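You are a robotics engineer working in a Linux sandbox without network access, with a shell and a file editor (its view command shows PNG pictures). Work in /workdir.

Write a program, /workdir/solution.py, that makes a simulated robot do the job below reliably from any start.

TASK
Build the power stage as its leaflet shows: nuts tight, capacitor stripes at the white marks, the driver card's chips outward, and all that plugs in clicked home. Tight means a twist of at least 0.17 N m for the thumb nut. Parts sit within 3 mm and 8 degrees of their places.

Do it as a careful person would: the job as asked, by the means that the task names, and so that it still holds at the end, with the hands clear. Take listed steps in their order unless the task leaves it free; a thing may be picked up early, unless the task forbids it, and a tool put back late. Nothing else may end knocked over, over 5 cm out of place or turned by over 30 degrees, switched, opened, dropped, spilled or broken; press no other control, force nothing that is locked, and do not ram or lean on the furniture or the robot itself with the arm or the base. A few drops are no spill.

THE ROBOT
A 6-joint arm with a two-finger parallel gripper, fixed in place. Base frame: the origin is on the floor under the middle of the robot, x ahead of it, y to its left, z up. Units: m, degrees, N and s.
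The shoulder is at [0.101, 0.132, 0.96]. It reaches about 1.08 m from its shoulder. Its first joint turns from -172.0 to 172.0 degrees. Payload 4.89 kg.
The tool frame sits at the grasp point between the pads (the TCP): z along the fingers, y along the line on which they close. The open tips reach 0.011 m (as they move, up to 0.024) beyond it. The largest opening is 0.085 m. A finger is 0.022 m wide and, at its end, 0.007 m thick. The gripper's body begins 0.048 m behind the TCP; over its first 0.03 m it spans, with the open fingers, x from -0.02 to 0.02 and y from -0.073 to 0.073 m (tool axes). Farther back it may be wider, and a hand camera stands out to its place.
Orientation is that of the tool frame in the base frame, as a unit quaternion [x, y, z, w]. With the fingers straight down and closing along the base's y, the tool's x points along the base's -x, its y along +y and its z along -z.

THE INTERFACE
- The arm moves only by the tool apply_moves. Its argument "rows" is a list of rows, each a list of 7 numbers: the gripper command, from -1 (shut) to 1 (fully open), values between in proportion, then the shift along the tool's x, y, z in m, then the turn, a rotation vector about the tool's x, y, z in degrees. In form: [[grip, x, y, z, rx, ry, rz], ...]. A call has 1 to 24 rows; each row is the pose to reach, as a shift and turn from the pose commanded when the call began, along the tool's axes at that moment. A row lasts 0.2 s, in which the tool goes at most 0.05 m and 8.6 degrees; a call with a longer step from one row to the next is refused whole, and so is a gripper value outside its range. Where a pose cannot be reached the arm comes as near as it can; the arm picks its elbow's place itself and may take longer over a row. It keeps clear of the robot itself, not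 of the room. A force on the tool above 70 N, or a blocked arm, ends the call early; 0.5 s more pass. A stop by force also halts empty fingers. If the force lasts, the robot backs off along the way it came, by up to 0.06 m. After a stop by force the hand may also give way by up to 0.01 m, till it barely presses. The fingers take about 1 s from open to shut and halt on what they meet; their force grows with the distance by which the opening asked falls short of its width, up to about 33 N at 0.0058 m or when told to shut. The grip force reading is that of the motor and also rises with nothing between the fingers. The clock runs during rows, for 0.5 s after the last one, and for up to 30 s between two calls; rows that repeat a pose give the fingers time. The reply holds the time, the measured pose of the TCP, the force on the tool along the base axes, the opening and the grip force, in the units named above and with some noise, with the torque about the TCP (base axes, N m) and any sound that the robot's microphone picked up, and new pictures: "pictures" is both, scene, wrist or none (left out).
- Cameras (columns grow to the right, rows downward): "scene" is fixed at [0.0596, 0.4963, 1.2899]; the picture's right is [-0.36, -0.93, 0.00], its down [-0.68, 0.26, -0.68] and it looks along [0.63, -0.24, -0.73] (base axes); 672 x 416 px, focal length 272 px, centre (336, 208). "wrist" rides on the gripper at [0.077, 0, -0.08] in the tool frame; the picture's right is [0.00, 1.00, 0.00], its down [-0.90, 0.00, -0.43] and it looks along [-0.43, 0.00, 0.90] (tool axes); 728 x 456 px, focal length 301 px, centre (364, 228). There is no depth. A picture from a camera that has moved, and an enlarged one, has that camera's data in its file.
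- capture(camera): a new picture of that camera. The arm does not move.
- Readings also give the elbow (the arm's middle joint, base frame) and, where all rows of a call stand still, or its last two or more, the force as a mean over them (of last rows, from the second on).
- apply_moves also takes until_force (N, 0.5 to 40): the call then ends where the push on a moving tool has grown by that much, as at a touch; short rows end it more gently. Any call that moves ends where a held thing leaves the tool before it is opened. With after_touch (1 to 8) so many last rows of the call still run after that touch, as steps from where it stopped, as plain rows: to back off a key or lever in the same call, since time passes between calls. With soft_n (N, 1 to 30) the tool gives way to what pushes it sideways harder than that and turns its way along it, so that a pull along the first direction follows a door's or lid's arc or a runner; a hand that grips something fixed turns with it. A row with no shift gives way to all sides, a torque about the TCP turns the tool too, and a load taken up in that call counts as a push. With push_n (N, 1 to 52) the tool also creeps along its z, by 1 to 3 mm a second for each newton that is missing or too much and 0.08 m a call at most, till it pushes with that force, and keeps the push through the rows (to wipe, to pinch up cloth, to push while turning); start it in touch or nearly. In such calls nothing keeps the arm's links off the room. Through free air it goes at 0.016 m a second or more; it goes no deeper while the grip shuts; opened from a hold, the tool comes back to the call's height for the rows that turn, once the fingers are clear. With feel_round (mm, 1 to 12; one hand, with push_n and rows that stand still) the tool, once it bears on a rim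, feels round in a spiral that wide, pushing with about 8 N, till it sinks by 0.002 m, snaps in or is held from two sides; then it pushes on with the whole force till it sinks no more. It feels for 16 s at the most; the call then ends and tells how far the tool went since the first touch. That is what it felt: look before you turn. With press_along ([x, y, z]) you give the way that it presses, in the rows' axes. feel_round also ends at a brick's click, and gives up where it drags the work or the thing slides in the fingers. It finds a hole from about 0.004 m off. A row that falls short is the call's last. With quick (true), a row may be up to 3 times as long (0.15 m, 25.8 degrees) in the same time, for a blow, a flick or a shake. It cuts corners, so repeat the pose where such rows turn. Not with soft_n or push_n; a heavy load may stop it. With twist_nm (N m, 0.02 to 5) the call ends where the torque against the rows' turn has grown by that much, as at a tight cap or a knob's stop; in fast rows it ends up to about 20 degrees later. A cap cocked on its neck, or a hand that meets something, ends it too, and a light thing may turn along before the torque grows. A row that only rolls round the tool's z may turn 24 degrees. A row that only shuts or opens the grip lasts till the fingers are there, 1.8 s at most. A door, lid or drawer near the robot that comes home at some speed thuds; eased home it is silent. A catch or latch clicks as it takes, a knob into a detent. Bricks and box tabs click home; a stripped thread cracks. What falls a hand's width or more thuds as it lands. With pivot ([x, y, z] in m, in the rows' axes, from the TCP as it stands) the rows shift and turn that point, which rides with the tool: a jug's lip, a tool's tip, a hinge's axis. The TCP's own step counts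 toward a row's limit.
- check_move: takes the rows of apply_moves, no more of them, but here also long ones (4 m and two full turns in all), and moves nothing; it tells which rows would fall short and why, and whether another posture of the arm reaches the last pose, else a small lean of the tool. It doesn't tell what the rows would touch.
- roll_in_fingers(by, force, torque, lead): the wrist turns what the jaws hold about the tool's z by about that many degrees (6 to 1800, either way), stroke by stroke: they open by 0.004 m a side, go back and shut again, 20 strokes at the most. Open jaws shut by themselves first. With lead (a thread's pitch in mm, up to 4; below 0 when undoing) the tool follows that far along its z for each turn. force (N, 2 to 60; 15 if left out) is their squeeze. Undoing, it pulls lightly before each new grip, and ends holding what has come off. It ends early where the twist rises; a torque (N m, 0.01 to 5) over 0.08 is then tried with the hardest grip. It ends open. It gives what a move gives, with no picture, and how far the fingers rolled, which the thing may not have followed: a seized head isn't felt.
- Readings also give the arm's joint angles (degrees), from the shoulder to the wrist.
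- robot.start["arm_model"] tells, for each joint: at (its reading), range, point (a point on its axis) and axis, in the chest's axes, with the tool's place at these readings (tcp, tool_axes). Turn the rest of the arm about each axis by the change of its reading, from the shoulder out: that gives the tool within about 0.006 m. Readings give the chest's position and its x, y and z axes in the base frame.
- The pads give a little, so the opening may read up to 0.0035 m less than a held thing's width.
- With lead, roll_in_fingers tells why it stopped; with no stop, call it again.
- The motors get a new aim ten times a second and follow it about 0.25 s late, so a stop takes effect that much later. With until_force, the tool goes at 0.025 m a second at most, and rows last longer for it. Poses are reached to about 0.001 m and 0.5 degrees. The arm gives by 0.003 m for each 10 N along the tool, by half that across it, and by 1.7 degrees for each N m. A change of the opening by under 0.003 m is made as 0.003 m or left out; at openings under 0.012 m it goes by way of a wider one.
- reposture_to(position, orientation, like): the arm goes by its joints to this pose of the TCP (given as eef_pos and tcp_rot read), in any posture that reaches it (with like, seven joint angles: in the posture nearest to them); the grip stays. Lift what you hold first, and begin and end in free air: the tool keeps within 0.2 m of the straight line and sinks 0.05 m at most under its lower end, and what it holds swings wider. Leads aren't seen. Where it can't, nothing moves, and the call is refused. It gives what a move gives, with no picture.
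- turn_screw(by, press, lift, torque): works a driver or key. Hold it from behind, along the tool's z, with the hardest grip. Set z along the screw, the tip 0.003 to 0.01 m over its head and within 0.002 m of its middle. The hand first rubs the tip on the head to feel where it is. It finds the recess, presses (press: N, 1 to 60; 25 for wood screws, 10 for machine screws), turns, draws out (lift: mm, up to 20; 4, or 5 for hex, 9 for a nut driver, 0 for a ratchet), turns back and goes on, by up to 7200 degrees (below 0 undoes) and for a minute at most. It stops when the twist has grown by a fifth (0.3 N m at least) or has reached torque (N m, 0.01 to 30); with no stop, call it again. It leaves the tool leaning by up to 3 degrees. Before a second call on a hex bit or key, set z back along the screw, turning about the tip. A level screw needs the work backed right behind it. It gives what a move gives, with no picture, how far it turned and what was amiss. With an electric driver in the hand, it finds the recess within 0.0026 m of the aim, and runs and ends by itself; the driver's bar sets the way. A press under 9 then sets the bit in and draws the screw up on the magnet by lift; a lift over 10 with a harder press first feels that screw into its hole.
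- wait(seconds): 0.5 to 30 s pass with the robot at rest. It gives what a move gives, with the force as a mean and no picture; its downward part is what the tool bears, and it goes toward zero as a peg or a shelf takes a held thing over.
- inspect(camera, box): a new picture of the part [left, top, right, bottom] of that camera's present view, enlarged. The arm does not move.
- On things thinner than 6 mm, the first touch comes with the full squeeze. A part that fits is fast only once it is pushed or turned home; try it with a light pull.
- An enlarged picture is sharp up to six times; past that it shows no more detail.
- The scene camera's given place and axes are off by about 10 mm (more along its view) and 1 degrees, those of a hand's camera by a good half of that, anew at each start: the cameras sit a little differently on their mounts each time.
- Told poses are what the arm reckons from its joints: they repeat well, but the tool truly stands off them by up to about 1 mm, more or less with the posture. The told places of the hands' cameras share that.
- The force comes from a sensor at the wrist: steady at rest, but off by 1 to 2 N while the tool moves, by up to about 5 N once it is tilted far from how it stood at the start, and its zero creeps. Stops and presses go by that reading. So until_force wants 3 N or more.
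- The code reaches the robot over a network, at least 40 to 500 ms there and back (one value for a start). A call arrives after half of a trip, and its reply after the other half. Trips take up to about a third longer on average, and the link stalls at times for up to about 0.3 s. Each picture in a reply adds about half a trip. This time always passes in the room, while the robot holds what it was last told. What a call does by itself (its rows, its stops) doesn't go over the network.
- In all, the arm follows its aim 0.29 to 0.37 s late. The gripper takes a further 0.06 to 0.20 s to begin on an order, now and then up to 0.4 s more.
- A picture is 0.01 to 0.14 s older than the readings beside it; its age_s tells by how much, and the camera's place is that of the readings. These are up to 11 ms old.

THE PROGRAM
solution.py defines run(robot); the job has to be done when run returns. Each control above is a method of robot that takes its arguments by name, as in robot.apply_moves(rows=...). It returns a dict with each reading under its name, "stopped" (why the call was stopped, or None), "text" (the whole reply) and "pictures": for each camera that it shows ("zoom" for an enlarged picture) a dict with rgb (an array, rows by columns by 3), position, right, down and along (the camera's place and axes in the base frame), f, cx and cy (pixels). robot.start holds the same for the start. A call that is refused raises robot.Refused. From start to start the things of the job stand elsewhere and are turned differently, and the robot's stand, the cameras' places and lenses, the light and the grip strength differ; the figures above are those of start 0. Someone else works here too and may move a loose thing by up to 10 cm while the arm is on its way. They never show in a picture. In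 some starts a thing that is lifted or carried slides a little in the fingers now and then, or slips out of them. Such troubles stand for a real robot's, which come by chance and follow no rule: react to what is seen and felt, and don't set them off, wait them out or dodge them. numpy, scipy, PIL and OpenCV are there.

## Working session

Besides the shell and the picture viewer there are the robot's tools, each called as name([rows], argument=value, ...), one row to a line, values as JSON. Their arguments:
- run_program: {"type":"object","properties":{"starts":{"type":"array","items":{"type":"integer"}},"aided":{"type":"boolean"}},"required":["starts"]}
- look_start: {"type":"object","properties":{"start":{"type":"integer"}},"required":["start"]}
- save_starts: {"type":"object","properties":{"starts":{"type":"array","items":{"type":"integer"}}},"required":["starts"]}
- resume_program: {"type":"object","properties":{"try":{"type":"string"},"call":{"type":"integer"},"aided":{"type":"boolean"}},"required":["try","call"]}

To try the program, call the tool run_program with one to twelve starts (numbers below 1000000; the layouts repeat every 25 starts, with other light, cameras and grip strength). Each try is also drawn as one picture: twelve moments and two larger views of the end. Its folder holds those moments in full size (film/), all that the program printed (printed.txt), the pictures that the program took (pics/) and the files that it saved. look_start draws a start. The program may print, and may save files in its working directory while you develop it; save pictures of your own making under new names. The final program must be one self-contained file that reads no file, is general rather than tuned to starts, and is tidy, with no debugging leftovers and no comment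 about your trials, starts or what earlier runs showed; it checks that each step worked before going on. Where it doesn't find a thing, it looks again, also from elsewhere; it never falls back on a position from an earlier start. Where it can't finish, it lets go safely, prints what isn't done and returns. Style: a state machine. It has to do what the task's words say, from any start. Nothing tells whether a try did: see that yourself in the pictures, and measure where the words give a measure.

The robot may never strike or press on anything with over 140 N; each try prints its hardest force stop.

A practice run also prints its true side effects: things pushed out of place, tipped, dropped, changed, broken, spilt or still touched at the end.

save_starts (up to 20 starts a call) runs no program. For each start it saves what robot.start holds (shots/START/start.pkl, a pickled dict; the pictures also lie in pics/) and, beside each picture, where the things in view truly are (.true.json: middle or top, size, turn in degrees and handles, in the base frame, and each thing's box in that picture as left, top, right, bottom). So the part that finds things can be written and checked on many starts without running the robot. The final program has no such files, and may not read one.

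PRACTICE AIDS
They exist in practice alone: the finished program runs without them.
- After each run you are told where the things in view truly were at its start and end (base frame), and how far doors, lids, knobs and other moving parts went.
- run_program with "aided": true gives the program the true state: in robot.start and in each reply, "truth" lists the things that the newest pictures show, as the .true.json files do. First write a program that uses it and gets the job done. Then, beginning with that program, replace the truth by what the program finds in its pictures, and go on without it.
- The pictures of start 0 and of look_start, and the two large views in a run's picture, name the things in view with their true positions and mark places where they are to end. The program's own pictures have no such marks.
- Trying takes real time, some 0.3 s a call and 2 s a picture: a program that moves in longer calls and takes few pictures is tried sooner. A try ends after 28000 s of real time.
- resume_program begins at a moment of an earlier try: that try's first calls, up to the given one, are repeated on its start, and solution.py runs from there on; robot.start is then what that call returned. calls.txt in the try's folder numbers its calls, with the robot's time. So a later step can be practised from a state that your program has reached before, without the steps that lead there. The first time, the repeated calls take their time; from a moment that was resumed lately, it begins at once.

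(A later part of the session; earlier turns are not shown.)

```bash
cd /workdir && cat src/j_job.py
```

```text
# ---------------------------------------------------------------- the job

class State(Enum):
    FIND_BENCH = auto()
    CALIBRATE = auto()
    SURVEY = auto()
    CHOOSE = auto()
    SEARCH = auto()
    LOCATE = auto()
    GRASP = auto()
    SET_DOWN = auto()
    ALIGN = auto()
    INSERT = auto()
    PRESS = auto()
    TIGHTEN = auto()
    CHECK = auto()
    RECOVER = auto()
    PUT_ASIDE = auto()
    INSPECT = auto()
    FINISH = auto()


STEPS_PER_SEAT, TROUBLES_PER_SEAT, STEPS_BEFORE_SEATS = 80, 10, 12
NUT_TORQUE = 0.24
SEARCH_PLACES = [np.array([x, y, 0.0]) for x in range(-450, 451, 180) for y in (-140, 50)]


def springs(shift, turn, along=np.eye(3), about=np.eye(3), lever=np.zeros(3)):
    """The stiffness that holds a fit to its prior, from the spreads expected along and about axes at a lever from its middle."""
    M = np.block([[along.T, along.T @ np.radians(np.cross(np.eye(3), lever)).T], [np.zeros((3, 3)), about.T]])
    return M.T @ np.diag(1 / np.square([*shift, *turn])) @ M


class Job:
    """The state machine. Each state is the method of its name, and returns the next state."""

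    def __init__(self, robot):
        self.robot, self.arm, self.stock = robot, Arm(robot), Stock()
        self.seats, self.rng = [replace(seat) for seat in SEATS], np.random.default_rng(0)
        self.seat = self.part = self.move = None
        self.held = None           # the part in the fingers, in the tool frame
        self.lost = np.zeros(3)    # where a part that is missing was last known
        self.views, self.searched, self.tried = [], [], []
        self.steps = self.troubles = self.misses = 0

    def run(self, state=State.FIND_BENCH):
        while state:
            state = self.step(state)

    def step(self, state):
        counter, limit = (self.seat, STEPS_PER_SEAT) if self.seat else (self, STEPS_BEFORE_SEATS)
        counter.steps += 1
        if counter.steps > limit or self.troubles > TROUBLES_PER_SEAT:
            state = State.FINISH
        try:
            return getattr(self, state.name.lower())()
        except (Trouble, self.robot.Refused) as trouble:
            print(f"{state.name}: {trouble}")
            self.troubles += 1
            return None if state is State.FINISH else State.RECOVER if self.seat else State.FIND_BENCH

    # ------------------------------------------------------------ looking

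    def look_from(self, T, zoom, row):
        self.arm.asked = OPEN
        self.arm.travel(self.arm.raised(T, 0), self.stock.room())
        return self.arm.picture(zoom, row)

    def two_views(self, body, distance=240, zoom=2.5, row=190):
        """Views of a body from two sides about a right angle apart; after troubles, the sides vary."""
        arm, room, target = self.arm, self.stock.room(), body.centre
        points = apply(body.T, body.shape.skin[0][:40])
        others = [other for other in self.stock.bodies(body) if other is not BENCH and other.distance(target[None])[0] > 0]
        options = []
        for turn in range(-135, 136, 15):
            for lean, farther in ((32, 0), (42, 0), (20, 20), (32, 60)):
                T = arm.aim(target, rot(Z, turn) @ arm.outward(target), lean, distance + farther, row)
                if arm.joints(T) is not None and room.hand_clearance(T, OPEN, 22) >= 22:
                    hidden = np.any([other.hides(points, (T @ arm.camera)[:3, 3]) for other in others], axis=0).mean()
                    cost = 60 * hidden + 0.3 * abs(lean - 32) + 0.1 * farther + (turn / 45) ** 2
                    options.append((cost + 15 * min(self.troubles, 2) * self.rng.random(), turn, T))
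        if not options:
            raise Trouble("no place to look from")
        pairs = [(a[0] + b[0] + 0.4 * abs(b[1] - a[1] - 90), a[2], b[2]) for a in options for b in options]
        poses = min(pairs, key=lambda pair: pair[0])[1:]
        return [self.look_from(T, zoom, row) for T in sorted(poses, key=lambda T: gap(T, arm.tool)[1])]

    def seen(self, part, views, give=(0.2, 0.15)):
        """The part as its edges show it near its pose, given how freely it may rise and tip; None if it is not there."""
        search, fit = self.stock.search(part.kind, views, part), Part(part.kind, part.T)
        rise, tip = give
        fit_edges(fit, views, search.depths, prior=(part.T, springs((1, 1, rise), (tip, tip, 1.5 * tip))))
        search.rate(fit)
        there = fit.plain or fit.edges > 0.6 and fit.colour > -0.5
        return fit if there and np.linalg.norm(fit.centre - part.centre) < 3.5 else None

    def find_bench(self):
        arm = self.arm
        hints = [heading(middle - PCB_MIDDLE[0] * rot(Z, heading(middle) - 90)[:, 0])
                 for middle, _ in likely_boards(View(self.robot.start["pictures"]["scene"]))[:1]]
        for turn in hints + [45, -45, 0, 80, -80, 115, -115]:
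            arm.station = pose(rot(Z, turn) @ (780, 0, BOARD_HEIGHT), rot(Z, turn - 90))
            for target, distance in (((40, 0, 0), 450), ((0, 0, 0), 560)):
                view = self.look_from(arm.aim(np.array(target), Y, 17, distance, 150), 1.7, 150)
                found = chassis_in(view)
                if found is not None:
                    arm.station, self.views = pose(found[:3, 3], rot(Z, heading(found[:3, 0]))), [view]
                    return State.CALIBRATE
        print("The chassis was not found.")
        return State.FINISH

    def calibrate(self):
        arm, misfit = self.arm, np.inf
        for turn, lean in ((75, 25), (0, 50), (-75, 25), (0, 10), (40, 40), (-40, 40), (0, 30)):
            view = self.look_from(arm.aim(np.array([10, 0, 20.0]), rot(Z, turn) @ Y, lean, 330, 150), 1.7, 150)
            if chassis_in(view, view.told @ inv(view.T)) is not None:
                self.views.append(view)
                arm.station, arm.mount, misfit = calibrate(self.views, arm.station, arm.mount)
            if len(self.views) >= 5 and misfit < 0.7:
                return State.SURVEY
        raise Trouble("the views of the chassis do not agree")

    def survey(self):
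        arm, views = self.arm, []
        for x in (-440, -220, 0, 220, 440):
            target = np.array([x, -75, 0.0])
            views.append(self.look_from(arm.aim(target, unit(2 * Y + arm.outward(target)), 15, 520, 150), 1.7, 150))
        self.stock.update(views)
        return State.CHOOSE

    def search(self):
        """Looks at one more stretch of the bench, outward from where the missing part was last known."""
        lost = np.clip(self.lost, (-520, -190, 0), (520, 90, 0))
        places = [place for place in (lost, *SEARCH_PLACES) if all(np.linalg.norm(place - done) > 60 for done in self.searched)]
        if not places:
            places, self.searched, self.stock.doubted, self.troubles = [lost], [], [], self.troubles + 1
        place = min(places, key=lambda place: np.linalg.norm(place - lost))
        self.searched.append(place)
        self.stock.update(self.two_views(Part(self.seat.kind, pose(place + ground_level(place) * Z)), 330, 1.7, 150))
        return State.CHOOSE

    # ------------------------------------------------------------ taking a part

    def choose(self):
        seat = next((seat for seat in self.seats if seat.part is None), None)
        if seat is None:
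            return State.INSPECT
        self.seat = seat
        parts = [part for part in self.stock.loose if blocks(part, seat)] or [part for part in self.stock.loose if part.kind == seat.kind]
        if not parts or len(self.searched) < 4 and any(self.stock.missing(kind) > 0 for kind in KINDS):
            return State.SEARCH
        self.part = min(parts, key=self.effort) if len(parts) > 1 else parts[0]
        return State.LOCATE

    def plan(self, part, grip=None):
        return Planner(self.arm, self.stock, part, self.seat if part.kind == self.seat.kind else None, self.tried, grip).plan()

    def effort(self, part):
        move = self.plan(part)
        return -1 if sits_in(part, self.seat, 8, 15) else move.cost + 30 * (not move.seated) if move else 1e3

    def locate(self):
        stock, old = self.stock, self.part
        stock.doubted.append(old)
        if stock.doubts(old) > 2:
            stock.loose.remove(old)
            return State.CHOOSE
        views = self.two_views(old)
        stock.loose.remove(old)
        search = stock.search(old.kind, views)
        fits = [search.polish(search.refine(Part(old.kind, old.T), (4, 3, 3, 2, 1.5, 1, 1, 0.7, 0.5))), search.find(old.centre)]
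        part = self.part = max((fit for fit in fits if fit and fit.plain), key=lambda fit: fit.score, default=None)
        stock.loose += [part] if part else []
        stock.update(views, part)
        if part is None:
            print(f"The {old.kind} is not where it was.")
            self.lost, self.troubles = old.centre, self.troubles + 1
            return State.CHOOSE
        stock.doubted.pop()
        if not self.seat.clicks and sits_in(part, self.seat, 7 if part.kind == "nut" else 2) and self.troubles < 3:
            stock.loose.remove(part)
            return State.TIGHTEN if part.kind == "nut" else State.CHECK
        self.move = self.plan(part)
        if self.move:
            return State.GRASP
        self.part = self.in_the_way(part)
        return State.LOCATE

    def in_the_way(self, part):
        """A loose neighbour that has to be moved before the part can be taken."""
        spacing = lambda other: other.distance(apply(part.T, part.shape.cloud)).min()
        near = sorted((other for other in self.stock.loose if other is not part and spacing(other) < 90), key=spacing)
        near = [other for other in near if other.kind not in ("plate", "card")]
        for away in [[other] for other in near] + [near]:
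            stock = Stock([other for other in self.stock.loose if other not in away], self.stock.mounted)
            if Planner(self.arm, stock, part, self.seat if part.kind == self.seat.kind else None).plan():
                for other in filter(self.plan, away):
                    return other
        raise Trouble(f"no way to take the {part.kind}")

    def grasp(self):
        arm, part, grip = self.arm, self.part, self.move.grip
        self.tried.append(part.T @ grip.T)
        arm.travel(backed(part.T @ grip.T, Planner.APPROACH), self.stock.room())
        seen = self.seen(part, [arm.picture(2, 250)])
        if not seen:
            print(f"The {part.kind} does not show where it should.")
            self.troubles += 1
            return State.LOCATE
        part.T = seen.T
        T = part.T @ grip.T
        arm.grip(self.move.opening)
        if arm.feel(backed(T, 6), 7, 8) or arm.feel(T, 7) and gap(arm.tool, T)[0] > 2.5:
            raise Trouble(f"the fingers met something beside the {part.kind}")
        if grip.hold.flat is not None:
            arm.feel(shifted(T, -6 * Z), 5, 1.5)
        arm.grip(0)
        if not max(grip.hold.width - 4.5, 1) < arm.opening < grip.hold.width + 2.5:
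            raise Trouble(f"the fingers did not close on the {part.kind}")
        self.tried.pop()
        self.stock.loose.remove(part)
        self.held, arm.load, self.misses, self.searched = Part(part.kind, inv(arm.tool) @ part.T), arm.opening, 0, []
        self.held.T[1, 3] = inv(grip.T)[1, 3]
        self.move.grip = Grip(grip.hold, inv(self.held.T), 0)
        if arm.feel(shifted(arm.tool, 22 * Z), 10):
            self.let_go()
            if sits_in(part, self.seat):
                return State.CHECK
            self.stock.loose.append(part)
            self.tried.append(T)
            raise Trouble(f"the {part.kind} is caught")
        return State.ALIGN if self.move.seated else State.SET_DOWN

    # ------------------------------------------------------------ holding a part

    def sight(self):
        """Fits the part in the fingers anew and returns the view. Unless it has slid, it keeps its height."""
        arm, kind, axes = self.arm, self.held.kind, self.arm.tool[:3, :3]
        view = arm.picture(1.5 if self.held.shape.radius > 50 else 2, 290)
        depth, pads = view.render([CHASSIS, *self.stock.mounted])[0], arm.tool @ pose((tip_reach(arm.opening) - 6) * Z)
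        expected = Part(kind, arm.tool @ self.held.T)
        lever = pads[:3, 3] - expected.centre
        loose = springs((3, 0.7, 3), (0.7, 6, 0.7), axes, axes, lever)
        steady = springs((0.8, 0.8, 0.2), (0.5, 0.5 + 0.1 * np.linalg.norm(lever[:2]), 0.5), about=axes, lever=lever)

        def fitted(stiffness, reaches, shift=(0, 0, 0), turn=0):
            part = Part(kind, pads @ pose(shift, rot(Y, turn)) @ inv(pads) @ expected.T)
            part.edges = fit_edges(part, [view], [depth], (*reaches, 1.5, 1, 1, 0.7, 0.5, 0.5, 0.4, 0.3), (part.T, stiffness))
            return part

        def roughly(part):
            return fit_edges(Body(part.shape, part.T), [view], [depth], (1,), (part.T, steady))

        best = max((fitted(steady, (1.5,), y * Y) for y in (0, -0.8, 0.8)), key=lambda part: part.edges)
        rival = fitted(loose, (4, 4, 3, 2, 2, 1.5))
        if rival.edges > best.edges + 0.12 or np.linalg.norm(best.centre - expected.centre) > 2.5:
            best = rival
        if best.edges < 0.78:
            downs = [-R[2] * (1, 0, 1) for R in (axes, self.part.T[:3, :3] @ self.held.T[:3, :3].T)]
            rival = max((fitted(loose, (4, 4, 3, 2, 2, 1.5), far * down, turn) for down in downs[:1 + (angle(*downs) > 15)]
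                         for far in range(-5, 26, 5) for turn in range(-24, 25, 12)), key=lambda part: part.edges)
            if rival.edges + roughly(rival) > best.edges + roughly(best) + 0.24:
                best = rival
        if best.edges < 0.35:
            raise Trouble(f"the {kind} does not show in the fingers as it should")
        self.held = Part(kind, inv(arm.tool) @ best.T)
        self.held.edges = best.edges
        return view

    def seat_offset(self, view):
        """The shift at which the view shows the seat, against where the arm reckons it."""
        chassis = Body(CHASSIS.shape, np.eye(4))
        depth = view.render([Body(self.held.shape, self.arm.tool @ self.held.T), *self.stock.mounted])[0]
        prior = np.eye(4), springs((1, 1, 0.3), (0.02, 0.02, 0.05))
        fit_edges(chassis, [view], [depth], (1.5, 1.5, 1, 1, 0.7, 0.5, 0.5, 0.4), prior)
        return apply(chassis.T, self.seat.place) - self.seat.place

    def has_slid(self):
        """Whether the part sits so differently in the fingers that the move had to be planned anew."""
        grip = Grip(self.move.grip.hold, inv(self.held.T), 0)
        far, turn = gap(grip.T, self.move.grip.T)
        if far < 3 and turn < 6:
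            return False
        move = self.plan(Part(self.held.kind, self.arm.tool @ self.held.T), grip)
        if not move:
            self.misses += 3
            raise Trouble(f"the {self.held.kind} has slid too far in the fingers")
        self.move = move
        return True

    def tool_for(self, goal):
        """The tool pose that brings the held part to the goal."""
        if self.held.kind == "nut":
            planned = goal @ self.move.grip.T
            axis = planned[:3, :3] @ self.held.T[:3, 2]
            R = rot(np.cross(axis, goal[:3, 2]) + 1e-9 * X, angle(axis, goal[:3, 2])) @ planned[:3, :3]
            return pose(goal[:3, 3] - R @ self.held.T[:3, 3], R)
        return goal @ inv(self.held.T)

    def height(self):
        """How far the held part is above its goal."""
        return (self.arm.tool @ self.held.T)[2, 3] - self.move.goal[2, 3]

    def let_go(self):
        arm = self.arm
        self.lost, self.held = arm.tool[:3, 3], None
        arm.grip(min(self.move.grip.hold.width + Planner.RELEASE, OPEN))
        arm.move(backed(arm.tool, Planner.APPROACH), 8)

    def set_down(self):
        arm, goal, kind = self.arm, self.move.goal, self.held.kind
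        arm.travel(self.tool_for(shifted(goal, 30 * Z)), self.stock.room(), self.held)
        self.sight()
        if self.has_slid():
            return State.ALIGN if self.move.seated else State.SET_DOWN
        arm.feel(self.tool_for(shifted(goal, 6 * Z)), 6, 6)
        for force in (4, 6, 7):
            if self.height() > 2.2:
                arm.feel(self.tool_for(shifted(goal, -6 * Z)), force, 1.5)
        if not -5 < self.height() < 6:
            raise Trouble(f"the {kind} did not meet the board where it should")
        self.part = Part(kind, arm.tool @ self.held.T)
        self.stock.loose.append(self.part)
        self.tried.append(arm.tool)
        self.let_go()
        return State.LOCATE if kind == self.seat.kind else State.CHOOSE

    # ------------------------------------------------------------ mounting it

    def align(self):
        arm, lead, goal = self.arm, self.seat.lead, self.move.goal
        arm.travel(self.tool_for(shifted(goal, (lead + 25) * Z)), self.stock.room(), self.held)
        offset = self.seat_offset(self.sight())
        if self.has_slid():
            return State.ALIGN if self.move.seated else State.SET_DOWN
        arm.settle(self.tool_for(shifted(goal, offset + (lead + 3) * Z)), 1)
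        offset = self.seat_offset(self.sight())
        arm.settle(self.tool_for(shifted(goal, offset + (lead + 2) * Z)))
        return State.INSERT

    def insert(self):
        arm, seat, goal = self.arm, self.seat, self.move.goal
        lower = lambda: arm.feel(shifted(arm.tool, -(self.height() + 4 * (seat.kind != "plate")) * Z), 6, 1.5)
        arm.clicked = False
        lower()
        if self.height() > (seat.lead - 1.5 if seat.clicks else seat.rest + 2.5):
            arm.work_in(9)
            if not arm.clicked:
                arm.move(self.tool_for(pose((arm.tool @ self.held.T)[:3, 3], goal[:3, :3])))
                lower()
        if not seat.rest - 2.8 < self.height() < (seat.lead + 0.3 if seat.clicks else seat.rest + 2.8):
            raise Trouble(f"the {seat.kind} does not go in")
        if seat.clicks:
            return State.PRESS
        self.let_go()
        return State.TIGHTEN if seat.kind == "nut" else State.CHECK

    def press(self):
        for force in (28, 38):
            if not self.arm.clicked:
                self.arm.push(force)
        if not self.arm.clicked:
            raise Trouble(f"the {self.seat.kind} did not click home")
        self.let_go()
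        return State.CHECK

    def tighten(self):
        arm, room = self.arm, self.stock.room()
        nut = Part("nut", pose(np.array(self.seat.place) + self.seat.rest * Z))
        at = np.array(self.seat.place) + (35.3 + tip_reach(24)) * Z
        T = min((pose(at, frame(side * X, -Z)) for side in (1, -1)), key=lambda T: T[:3, 0] @ arm.outward(at))
        arm.asked, self.lost = 36, nut.centre
        arm.travel(shifted(T, 40 * Z), Room([*self.stock.bodies(), nut]))
        if not self.seen(nut, [arm.picture(2, 250)], (3, 1)):
            raise Trouble("the nut does not stand on its stud")
        if arm.feel(T, 7):
            raise Trouble("the fingers met something beside the nut")
        for _ in range(6):
            arm.note(self.robot.roll_in_fingers(by=720, force=25, torque=NUT_TORQUE, lead=0.7))
            if "torque" in (arm.reply["stopped"] or ""):
                arm.move(shifted(arm.tool, 40 * Z), 10)
                return State.CHECK
            arm.move(pose(at, arm.tool[:3, :3]))
        raise Trouble("the nut does not get tight")

    def in_place(self, part, seat, views):
        fit = self.seen(part, views, (1, 0.7))
        return fit is not None and sits_in(fit, seat)

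    def check(self):
        seat = self.seat
        part = Part(seat.kind, pose(seat.place))
        self.lost = part.centre
        if not (self.in_place(part, seat, [self.arm.picture(2, 250)]) or self.in_place(part, seat, self.two_views(part))):
            raise Trouble(f"the {seat.kind} does not sit in its place")
        seat.part, self.troubles, self.tried = part, 0, []
        self.stock.mounted.append(part)
        return State.CHOOSE

    # ------------------------------------------------------------ troubles, and the end

    def recover(self):
        """Backs away. A part that is still held as it should be gets another try."""
        arm = self.arm
        if self.held:
            self.lost, as_before = arm.tool[:3, 3], arm.load is not None
            arm.grip(0)
            if arm.opening > 1:
                arm.load, self.misses = arm.opening, self.misses + 1
                arm.feel(shifted(arm.tool, 20 * Z), 25)
                return State.ALIGN if as_before and self.move.seated and self.misses < 3 else State.PUT_ASIDE
            self.held = None
        else:
            arm.grip(min(max(arm.asked, arm.opening + 8), OPEN))
        arm.feel(backed(arm.tool, Planner.APPROACH), 15, 8)
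        return State.CHOOSE

    def put_aside(self):
        """Lowers what is in the fingers onto a free place of the board, however it hangs, to be found and taken anew."""
        arm, room = self.arm, self.stock.room()
        spots = Planner(arm, self.stock, Part(self.held.kind, arm.tool @ self.held.T), None).spots
        poses = [pose(spot + 26 * Z, frame(rot(Z, turn) @ X, -Z)) for _, spot in spots for turn in range(0, 360, 30)]
        poses = [T for T in poses if arm.joints(T) is not None and room.hand_clearance(T, arm.opening + 8) > 2
                 and room.body_clearance(Body(self.held.shape, T @ self.held.T), standing=True) > 5]
        if poses:
            T = min(poses[:12], key=lambda T: gap(T, arm.tool)[1])
            arm.travel(shifted(T, 90 * Z), room, self.held)
        arm.feel(shifted(arm.tool, (10 - arm.tool[2, 3]) * Z), 4)
        self.let_go()
        return State.CHOOSE

    def inspect(self):
        """Looks the whole stage over; a part that has left its place is to be mounted again."""
        views = self.two_views(CHASSIS, 330, 1.7, 150)
        for seat in self.seats:
            part = seat.part
            if seat.kind != "plate" and not (self.in_place(part, seat, views) or self.in_place(part, seat, self.two_views(part))):
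                print(f"The {seat.kind} does not show in its place.")
                self.stock.mounted.remove(part)
                seat.part, self.lost = None, part.centre
                return State.CHOOSE
        return State.FINISH

    def finish(self):
        arm = self.arm
        undone = [seat.kind for seat in self.seats if seat.part is None]
        print("Not done: " + ", ".join(undone) + "." if undone else "The power stage is built.")
        if self.held:
            arm.feel(shifted(arm.tool, 20 * Z), 25)
            self.put_aside()
        arm.move(arm.raised(arm.tool, 200))
        return None


def run(robot):
    Job(robot).run()
```

```bash
cd /workdir && cat src/e_find.py src/f_hand.py
```

```text
# ---------------------------------------------------------------- fitting by colour

SHADES = 44


def shade_cells(rgb):
    """Index into a table over all colours, with finer steps in the dark."""
    cell = (np.clip(rgb / 256, 0, 0.999) ** 0.75 * SHADES).astype(int)
    return (cell[..., 0] * SHADES + cell[..., 1]) * SHADES + cell[..., 2]


def colour_table(light):
    """How likely each cell is for each colour, under a light that scales red, green and blue."""
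    rng, table, count = np.random.default_rng(0), [], 20000
    shade, tint = rng.normal(size=(count, 1)), np.exp(rng.normal(0, 0.015, (count, 3)))
    glare, wash = rng.exponential(1, (count, 1)), rng.random((count, 1))
    for *rgb, spread, sheen in COLOURS.values():
        drawn = np.hypot(rgb * tint * np.maximum(1 + spread * shade, 0.1), sheen * glare) * light
        top = drawn.max(1, keepdims=True)
        drawn += (top - drawn) * np.clip((top - 163) / 320, 0, 1) * wash
        drawn = np.minimum(drawn, 203 + 52 * np.tanh(np.maximum(drawn - 203, 0) / 52))
        counts = np.bincount(shade_cells(drawn), minlength=SHADES ** 3).astype(np.float32) / count
        table.append(ndimage.gaussian_filter(counts.reshape((SHADES,) * 3), 0.7).ravel())
    table[COLOUR_INDEX["other"]] = np.mean(table[1:], axis=0)
    return np.column_stack(table) + 1e-7


def lighting(rgb, expected):
    """The light in a picture, judged by the known surfaces in it."""
    ratios = [rgb[expected == COLOUR_INDEX["board"]] / (150, 143, 120), rgb[expected == COLOUR_INDEX["table"]] / (77, 105, 138)]
    if sum(map(len, ratios)) < 1500:
        ratios.append(rgb[expected == COLOUR_INDEX["metal"]] / (170, 171, 170))
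    ratios = np.vstack(ratios) + 0.01
    level = ratios.mean(1)
    plain = np.abs(np.log(ratios / level[:, None])).max(1) < 0.15
    if plain.sum() < 200:
        return np.ones(3)
    return np.median(ratios[plain] / level[plain, None], axis=0) * np.percentile(level[plain], 60)


class Evidence:
    """For each pixel of a view, how much better each colour explains it than the known bodies do."""

    def __init__(self, view, known):
        self.view = view
        self.depth, expected = view.render(known)
        if view.likelihood is None:
            rgb = cv2.resize(view.rgb, expected.shape[::-1], interpolation=cv2.INTER_AREA)
            view.likelihood = colour_table(lighting(rgb, expected))[shade_cells(rgb)]
        prior = cv2.blur(np.eye(len(COLOURS), dtype=np.float32)[expected], (3, 3)) + 0.01
        self.gain = np.clip(np.log(view.likelihood / (prior * view.likelihood).sum(2, keepdims=True)), -3, 3)

    def weigh(self, shape, R, p, count, focus):
        """The evidence for the shape at each of the poses R, p, and the area on which it rests (mm2 at the focus)."""
        view = self.view
        points, _, colours, _ = shape.skin
        toward = np.einsum("nji,nj->ni", R, view.eye - p) - shape.middle
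        area = shape.exposure[(toward @ DIRECTIONS.T).argmax(1), :count] * max(len(points) / count, 1)
        turn = (view.T[:3, :3].T @ R).astype(np.float32)
        seen = (turn @ points[:count].T) + ((p - view.eye) @ view.T[:3, :3]).astype(np.float32)[:, :, None]
        depth = np.maximum(seen[:, 2], 20)
        rows, columns = self.depth.shape
        column, row = [(seen[:, k] / depth * (view.f / 2) + np.float32(view.principal[k] / 2 + 0.25)).astype(np.int32) for k in (0, 1)]
        inside = (column > 0) & (column < columns) & (row > 0) & (row < rows)
        pixel = (row * columns + column) * inside
        area *= inside * (depth < self.depth.ravel()[pixel] + 6) * (np.float32(view.project(focus)[1]) / depth) ** 2
        return (area * self.gain.ravel()[pixel * len(COLOURS) + colours[:count]]).sum(1), area.sum(1)

    def blobs(self, colours, width):
        """Pixels at the middles of patches of these colours, about so many mm wide, the plainest first."""
        strength = np.maximum(self.gain[..., [COLOUR_INDEX[c] for c in colours]].max(2), 0) * (self.depth > 150)
        size = width * self.view.f / 2 / np.median(self.depth)
        strength = cv2.GaussianBlur(strength, (0, 0), size / 3) - 0.8 * cv2.blur(strength, (int(5 * size),) * 2)
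        rows, columns = np.nonzero((strength == ndimage.maximum_filter(strength, int(size) + 2)) & (strength > 0.5))
        return [(strength[r, c], np.array([2 * c + 0.5, 2 * r + 0.5])) for r, c in zip(rows, columns)]


def ground_level(points, wider=0.0):
    """The height of the table, the board or the chassis under the points, with each step taken so much wider."""
    x, y = points[..., 0], points[..., 1]
    level = np.where((np.abs(x) < 430 + wider) & (np.abs(y + 35) < 165 + wider), 0, TABLE_TOP)
    level = np.where((np.abs(x) < 190 + wider) & (np.abs(y) < 82 + wider), np.where(x > 2 - wider, PCB_TOP, BASE_TOP), level)
    return np.where((np.abs(x + 75) < 70 + wider) & (np.abs(y) < 56 + wider), SINK_TOP, level)


def perch_level(bodies):
    """A function like ground_level that tells how high these bodies may prop up a part that has fallen on them."""
    cells = lambda points: tuple(np.clip((points[..., k] / 4 + half).astype(int), 0, 2 * half) for k, half in enumerate((60, 35)))
    heights, cloud = np.full((121, 71), TABLE_TOP), np.vstack([apply(body.T, body.shape.cloud) for body in bodies])
    np.maximum.at(heights, cells(cloud), cloud[:, 2])
    heights = ndimage.maximum_filter(heights, 11)
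    return lambda points: np.maximum(ground_level(points), heights[cells(points)])


def clearances(shape, R, p, *levels):
    """How far the shape floats over each of the levels, at each of the poses."""
    points = shape.corners[::1 + len(shape.corners) // 40] @ R.transpose(0, 2, 1) + p[:, None]
    return np.array([(points[..., 2] - level(points)).min(1) for level in levels])


SIDES = np.array([rot(X, a) for a in QUARTERS] + [rot(Y, a) for a in (90, -90)])


def label_contrast(T, views):
    """How much paler the middle of a relay's top is than its border; None where no view shows that end."""
    facing = [unit(view.eye - apply(T, 30 * Z)) @ T[:3, 2] for view in views]
    if max(facing) < 0.22:
        return None
    view, along = views[int(np.argmax(facing))], np.linspace(-1, 1, 11)
    inner, outer = [[(9 * a, s * y, 30) for a in along for s in (-1, 1)] + [(s * x, 5.6 * a, 30) for a in along for s in (-1, 1)]
                    for x, y in ((9, 5.6), (11.8, 8.6))]
    shades = cv2.remap(view.features, view.project(apply(T, [inner, outer]))[0].astype(np.float32), None, cv2.INTER_LINEAR)
    return float(np.median((shades[0] - shades[1]) @ (1, -1, 0)))


class Search:
    """Fits one kind of part to the evidence of a few views."""

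    def __init__(self, kind, evidence, mounted):
        self.kind, self.shape, self.evidence, self.perch = kind, KINDS[kind].shape, evidence, perch_level([CHASSIS, *mounted])
        self.seats = [seat for seat in SEATS if seat.kind == kind and not any(np.allclose(part.T[:3, 3], seat.place) for part in mounted)]
        self.views, self.depths = [e.view for e in evidence], [e.depth for e in evidence]
        self.rng = np.random.default_rng(0)

    def merit(self, R, p, focus, count=2000):
        evidence, area = np.sum([e.weigh(self.shape, R, p, count, focus) for e in self.evidence], axis=0)
        lift, afloat = clearances(self.shape, R, p, ground_level, self.perch)
        return evidence - area * np.minimum(0.03 * np.maximum(afloat - 9, 0) + 0.1 * np.maximum(-lift - 2, 0), 0.8), area

    def promises(self, part):
        return self.merit(part.T[None, :3, :3], part.T[None, :3, 3], part.centre)[0][0] > 0

    def seated(self):
        """Parts that have fallen into a free seat, as far as the colours suggest any."""
        parts = [Part(self.kind, pose(seat.place + lift * Z)) for seat in self.seats for lift in (seat.rest, seat.lead)]
        return [part for part in parts if self.promises(part)]

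    def seeds(self):
        """Places worth a search, each with the view that shows it, the likeliest first."""
        found = [(1.5, part.centre, max(self.views, key=lambda view: view.margin(part.centre))) for part in self.seated()]
        seeds = []
        for e in self.evidence:
            for strength, pixel in e.blobs(*KINDS[self.kind].mark):
                behind = e.view.eye + e.view.rays(pixel) * lookup(e.depth, pixel)
                place = e.view.on_level(pixel, np.clip(behind[2], TABLE_TOP, 80) + 15)
                astray = not (-500 < place[0] < 560 and -225 < place[1] < 160)
                found.append((strength * (0.2 if astray else 1) + 0.002 * min(e.view.margin(place), 100), place, e.view))
        for _, place, view in sorted(found, key=lambda f: -f[0]):
            if within_bench(place) and all(np.linalg.norm(place - other) > 18 for other, _ in seeds):
                seeds.append((place, view))
        return seeds

    def climb(self, R, centre, focus, schedule, level=False):
        """Improves the best of the poses by ever smaller random steps, or only by slides if level; the best comes first."""
        middle, rng = self.shape.middle, self.rng
        for keep, children, step, count in schedule:
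            R, centre = np.repeat(R[:keep], children, 0), np.repeat(centre[:keep], children, 0)
            size = step * rng.random((len(R), 1)) * (np.arange(len(R))[:, None] % children > 0)
            turn, shift = rng.normal(size=(2, len(R), 3)) * size * (rng.random((2, len(R), 3)) < 0.6)
            if level:
                R = Rotation.from_rotvec(turn * Z * 1.5 / self.shape.radius).as_matrix() @ R
            else:
                R = R @ Rotation.from_rotvec(turn * 1.5 / np.maximum(self.shape.levers, 12)).as_matrix()
            centre = centre + shift * (1, 1, not level)
            merit = self.merit(R, centre - R @ middle, focus, count)[0].reshape(-1, children)
            best = (merit.argmax(1) + np.arange(len(merit)) * children)[np.argsort(-merit.max(1))]
            R, centre = R[best], centre[best]
        return R, centre

    def parts(self, R, centre):
        return [Part(self.kind, pose(c - r @ self.shape.middle, r)) for r, c in zip(R, centre)]

    def scatter(self, R, place):
        """Centres that put the turned shape on the ground or a perch where the first view shows the place; the best comes first."""
        rng, shape = self.rng, self.shape
        marked = shape.skin[0][np.isin(shape.skin[2], [COLOUR_INDEX[c] for c in KINDS[self.kind].mark[0]])]
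        anchor = 0.7 * marked[rng.integers(0, len(marked), len(R))] + 0.3 * marked.mean(0)
        p = place + rng.normal(0, 3, (len(R), 3)) - np.einsum("nij,nj->ni", R, anchor)
        ray, perched = unit(place - self.views[0].eye), np.clip(rng.uniform(-0.9, 1.2, len(R)), 0, 1)
        lift = lambda p: ((1 - perched, perched) * clearances(shape, R, p, ground_level, self.perch)).sum(0)
        p -= np.clip(lift(p), -55, 55)[:, None] * ray / ray[2]
        p[:, 2] -= lift(p)
        order = np.argsort(-self.merit(R, p, place, 160)[0])
        return R[order], (p + R @ shape.middle)[order]

    def rough(self, place):
        """Parts near the place that suit the colours, lying on each of their sides or askew, the best first."""
        def spin(count, lean):
            angles = np.column_stack([self.rng.uniform(0, 7, count), self.rng.normal(0, lean, count), self.rng.uniform(0, 7, count)])
            return Rotation.from_euler("ZXZ", angles).as_matrix()

        found = [self.climb(*self.scatter(spin(400, 0) @ side, place), place, [(8, 10, 6, 160)] * 2 + [(3, 16, 4, 300)] * 2, True)
                 for side in SIDES]
        askew = self.scatter(spin(1000, 0.25) @ SIDES[self.rng.integers(0, 6, 1000)], place)
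        askew = self.climb(*askew, place, [(24, 10, 6, 160)] * 3 + [(8, 16, 4, 300)] * 2)
        R, centre = (np.concatenate([best[k][:1] for best in found] + [askew[k][:2]]) for k in (0, 1))
        return self.parts(*self.climb(R, centre, place, [(8, 16, 3, 300)] * 2 + [(6, 16, 2, 600)] * 2))

    def grain(self, part):
        return max(view.grain(part.centre) for view in self.views)

    def refine(self, part, reaches=(2.5, 2, 1.5, 1.5, 1, 1, 0.7, 0.5)):
        fit_edges(part, self.views, self.depths, np.maximum(reaches, 0.75 * self.grain(part)))
        return self.rate(part)

    def rate(self, part):
        """Notes on the part the share of its edges that are met and how well its colours agree."""
        grain = self.grain(part)
        part.edges = fit_edges(Body(self.shape, part.T), self.views, self.depths, (max(0.7, 1.1 * grain),))
        merit, area = self.merit(part.T[None, :3, :3], part.T[None, :3, 3], part.centre)
        part.area, part.colour = area[0], merit[0] / max(area[0], 1)
        length = sum(len(Outline(e.view, part, e.depth).rows) for e in self.evidence) * self.shape.step
        corners = apply(part.T, self.shape.corners)
        part.sunk = (ground_level(corners, -8) - corners[:, 2]).max() > 3 + 5 * grain
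        part.score = merit[0] + (part.edges - 0.4) * 24 * length - 3 * area[0] * part.sunk
        return part

    def best_of(self, parts, *reaches):
        return max((self.refine(part, *reaches) for part in parts), key=lambda part: part.score)

    def polish(self, part):
        """The best fit among the part's pose and those that could be mistaken for it."""
        R, centre = part.T[:3, :3] @ KINDS[self.kind].lookalikes, part.centre
        rivals = self.parts(*self.climb(R, np.tile(centre, (len(R), 1)), centre, [(len(R), 16, 2, 600)] * 3))
        part = self.best_of([part, *rivals])
        if part.edges < 0.85:
            tipped = [part.T[:3, :3] @ rot(axis, a) for axis in (X, Y, Z) for a in (-20, 20)]
            part = self.best_of([part] + self.parts(tipped, [part.centre] * len(tipped)))
        part.T = max((part.T @ S for S in equivalents(self.kind)), key=lambda T: round(T[2, 2], 3))
        return self.label_up(part) if self.kind == "relay" else part

    def label_up(self, relay):
        """The relay turned so that its top is the end that bears the label."""
        poses = [relay.T @ pose(15 * Z, rot(Y, quarter)) @ pose(-15 * Z) for quarter in QUARTERS]
        contrasts = [label_contrast(T, self.views) for T in poses]
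        plainest = int(np.argmax([contrast or 0 for contrast in contrasts]))
        if (contrasts[plainest] or 0) > 0.08:
            return self.refine(Part("relay", poses[plainest]))
        return relay if contrasts[0] is None else self.refine(Part("relay", poses[2]))

    def find(self, place):
        """The part near the place, or None."""
        parts = [part for part in self.seated() if np.linalg.norm(part.centre - place) < 50] + self.rough(place)
        if not self.promises(parts[0]):
            return None
        part = self.best_of(parts, (3, 3, 2, 1.5, 1, 1))
        if part.edges < 0.25 or part.colour < 0:
            return None
        part = self.polish(part)
        return part if part.plain and within_bench(part.centre) else None


def within_bench(place):
    return abs(place[0]) < 680 and TABLE_EDGE + 6 < place[1] < (150 if abs(place[0]) < 240 else 300)


class Stock:
    """The parts that lie loose and those that are mounted, as the pictures last showed them."""

    def __init__(self, loose=(), mounted=()):
        self.loose, self.mounted, self.doubted = list(loose), list(mounted), []

    def bodies(self, without=None):
        return [body for body in (BENCH, CHASSIS, *self.mounted, *self.loose) if body is not without]

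    def room(self, without=None):
        return Room(self.bodies(without))

    def missing(self, kind):
        return sum(seat.kind == kind for seat in SEATS) - sum(part.kind == kind for part in self.loose + self.mounted)

    def doubts(self, part):
        """How often a close look has failed to show such a part there."""
        return sum(other.kind == part.kind and np.linalg.norm(other.centre - part.centre) < 25 for other in self.doubted)

    def search(self, kind, views, without=None):
        return Search(kind, [Evidence(view, self.bodies(without)) for view in views], self.mounted)

    def confirm(self, part, views):
        """Fits a loose part anew where the views show it, and strikes it off if it is no longer there."""
        views = [view for view in views if view.frames(part)]
        if not views:
            return
        fresh = self.search(part.kind, views, part).refine(Part(part.kind, part.T), (3, 3, 2, 1.5, 1, 1, 0.7, 0.5))
        if not fresh.plain and fresh.area > 0.5 * len(views) * part.shape.least_area:
            self.loose.remove(part)
        elif fresh.plain and (len(views) > 1 or np.linalg.norm(fresh.centre - part.centre) > 3):
            part.T = fresh.T

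    def seek(self, kind, views):
        """Looks for those parts of a kind that are not accounted for."""
        search, failures = self.search(kind, views), 0
        for place, view in search.seeds():
            if any(part.distance(place[None])[0] < 4 for part in self.loose if part.kind == kind):
                continue
            showing = sorted(search.evidence, key=lambda e: (e.view is not view, -e.view.margin(place)))
            part = Search(kind, showing[:1] + [e for e in showing[1:3] if e.view.margin(place) > -10], self.mounted).find(place)
            if part and self.doubts(part) < 2 and all(other.distance(part.centre[None])[0] > 1 for other in self.loose + self.mounted):
                self.loose.append(part)
                search = self.search(kind, views)
            else:
                failures += 1
            if self.missing(kind) <= 0 or failures > 7:
                return

    def update(self, views, fresh=None):
        for part in [part for part in self.loose if part is not fresh]:
            self.confirm(part, views)
        for kind in KINDS:
            if self.missing(kind) > 0:
                self.seek(kind, views)


# ---------------------------------------------------------------- the hand and its room

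OPEN = 85.2


def tip_reach(opening):
    """How far the fingertips reach beyond the TCP."""
    return float(np.sqrt(57 ** 2 - (opening / 2 - 6.5) ** 2) - 33)


@lru_cache(512)
def hand_boxes(opening):
    """Low and high corners of boxes round the hand's +y half: pad, finger, five links, palm, body, camera, plug, wrist."""
    tip, y = tip_reach(opening), opening / 2
    crank = np.radians(32.5) - np.arcsin((y - 6.5) / 57)
    joints = np.linspace((y + 25.6, tip - 51), (30.6 + 31.7 * np.cos(crank), -83.5 + 31.7 * np.sin(crank)), 5)
    links = [[(-13, y, back), (13, max(wide, y + 25.6) + 8.5, front)] for wide, back, front in
             ((joints[1, 0], joints[1, 1], tip - 44), (joints[2, 0], joints[2, 1], joints[1, 1]), (joints[4, 0], -96, joints[2, 1]))]
    links.append([(-13, y, tip - 44), (13, y + 30, tip - 40)])
    return np.array([[(-11, y, tip - 39), (11, y + 7, tip)], [(-8, y, tip - 39), (8, y + 13, tip - 5)],
                     [(-20, y, -48), (20, y + 14, tip - 38)], *links, [(-20, -1, -78), (20, 42, -48)],
                     [(-38, -1, -150), (38, 46, -78)], [(20, -1, -128), (102, 30, -76)], [(-57, -1, -124), (-30, 18, -84)],
                     [(-45, -1, -285), (45, 44, -150)]])


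@lru_cache(512)
def hand_corners(opening):
    shares = np.array([(i, j, k) for i in (0, 1) for j in (0, 1) for k in (0, 0.5, 1)])
    half = np.vstack([low + shares * (high - low) for low, high in hand_boxes(opening)])
    return np.vstack([half, half * (1, -1, 1)])


@lru_cache(128)
def fingers_shape(opening):
    return Shape([box((low[0] - 1, high[0] + 1), (side * low[1], side * (high[1] + 2)), (low[2], high[2]), "black")
                  for low, high in hand_boxes(opening)[:8] for side in (-1, 1)])


def hand_distance(points, opening):
    """The least distance of points in the tool frame from each box of the hand."""
    points = np.column_stack([points[:, 0], np.abs(points[:, 1]), points[:, 2]])
    boxes = hand_boxes(opening)[:, :, None]
    outside = np.maximum(np.maximum(boxes[:, 0] - points, points - boxes[:, 1]), 0)
    return np.sqrt(np.einsum("bpk,bpk->bp", outside, outside).min(1, initial=1e6))


def skyline(points):
    """The height to stay above: the ground, the leaflet, and the strips beside and behind the board where cloths lie."""
    x, y = points[..., 0], points[..., 1]
    leaflet = np.where((np.abs(x) < 255) & (y > 143), np.minimum(2.2 * (y - 143), 340), TABLE_TOP)
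    cloths = np.where(y > 200, np.where(x < 0, 110, 40), np.where(x < -512, 45, TABLE_TOP))
    return np.maximum(ground_level(points), np.maximum(leaflet, cloths))


class Room:
    """The things that the hand, and what it carries, must keep clear of."""

    def __init__(self, bodies):
        points = np.vstack([apply(body.T, body.shape.cloud) for body in bodies])
        self.points = points[points[:, 2] > ground_level(points) + 0.5]
        rim = [(x, y, 0) for x in range(-430, 431, 4) for y in (-200, 130)] + [(x, y, 0) for x in (-430, 430) for y in range(-200, 131, 4)]
        edges = CHASSIS.shape.edges[0][:, :3]
        self.points = np.vstack([self.points, rim, edges[edges[:, 2] > 1]])

    def near(self, corners, margin):
        return self.points[((self.points > corners.min(0) - margin) & (self.points < corners.max(0) + margin)).all(1)]

    def hand_clearance(self, T, opening, most=10):
        corners = apply(T, hand_corners(opening))
        above = (corners[:, 2] - skyline(corners)).min()
        if above <= 0:
            return above
        low = corners[corners[:, 2] < 180]
        points = self.near(low, most + 30) if len(low) else self.points[:0]
        return min(above, most, hand_distance(apply(inv(T), points), opening).min())

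    def body_clearance(self, body, most=10, standing=False):
        corners = apply(body.T, body.shape.corners)
        points = self.near(corners, most)
        above = most if standing else (corners[:, 2] - skyline(corners)).min()
        return min(above, body.distance(points).min(initial=most))
```

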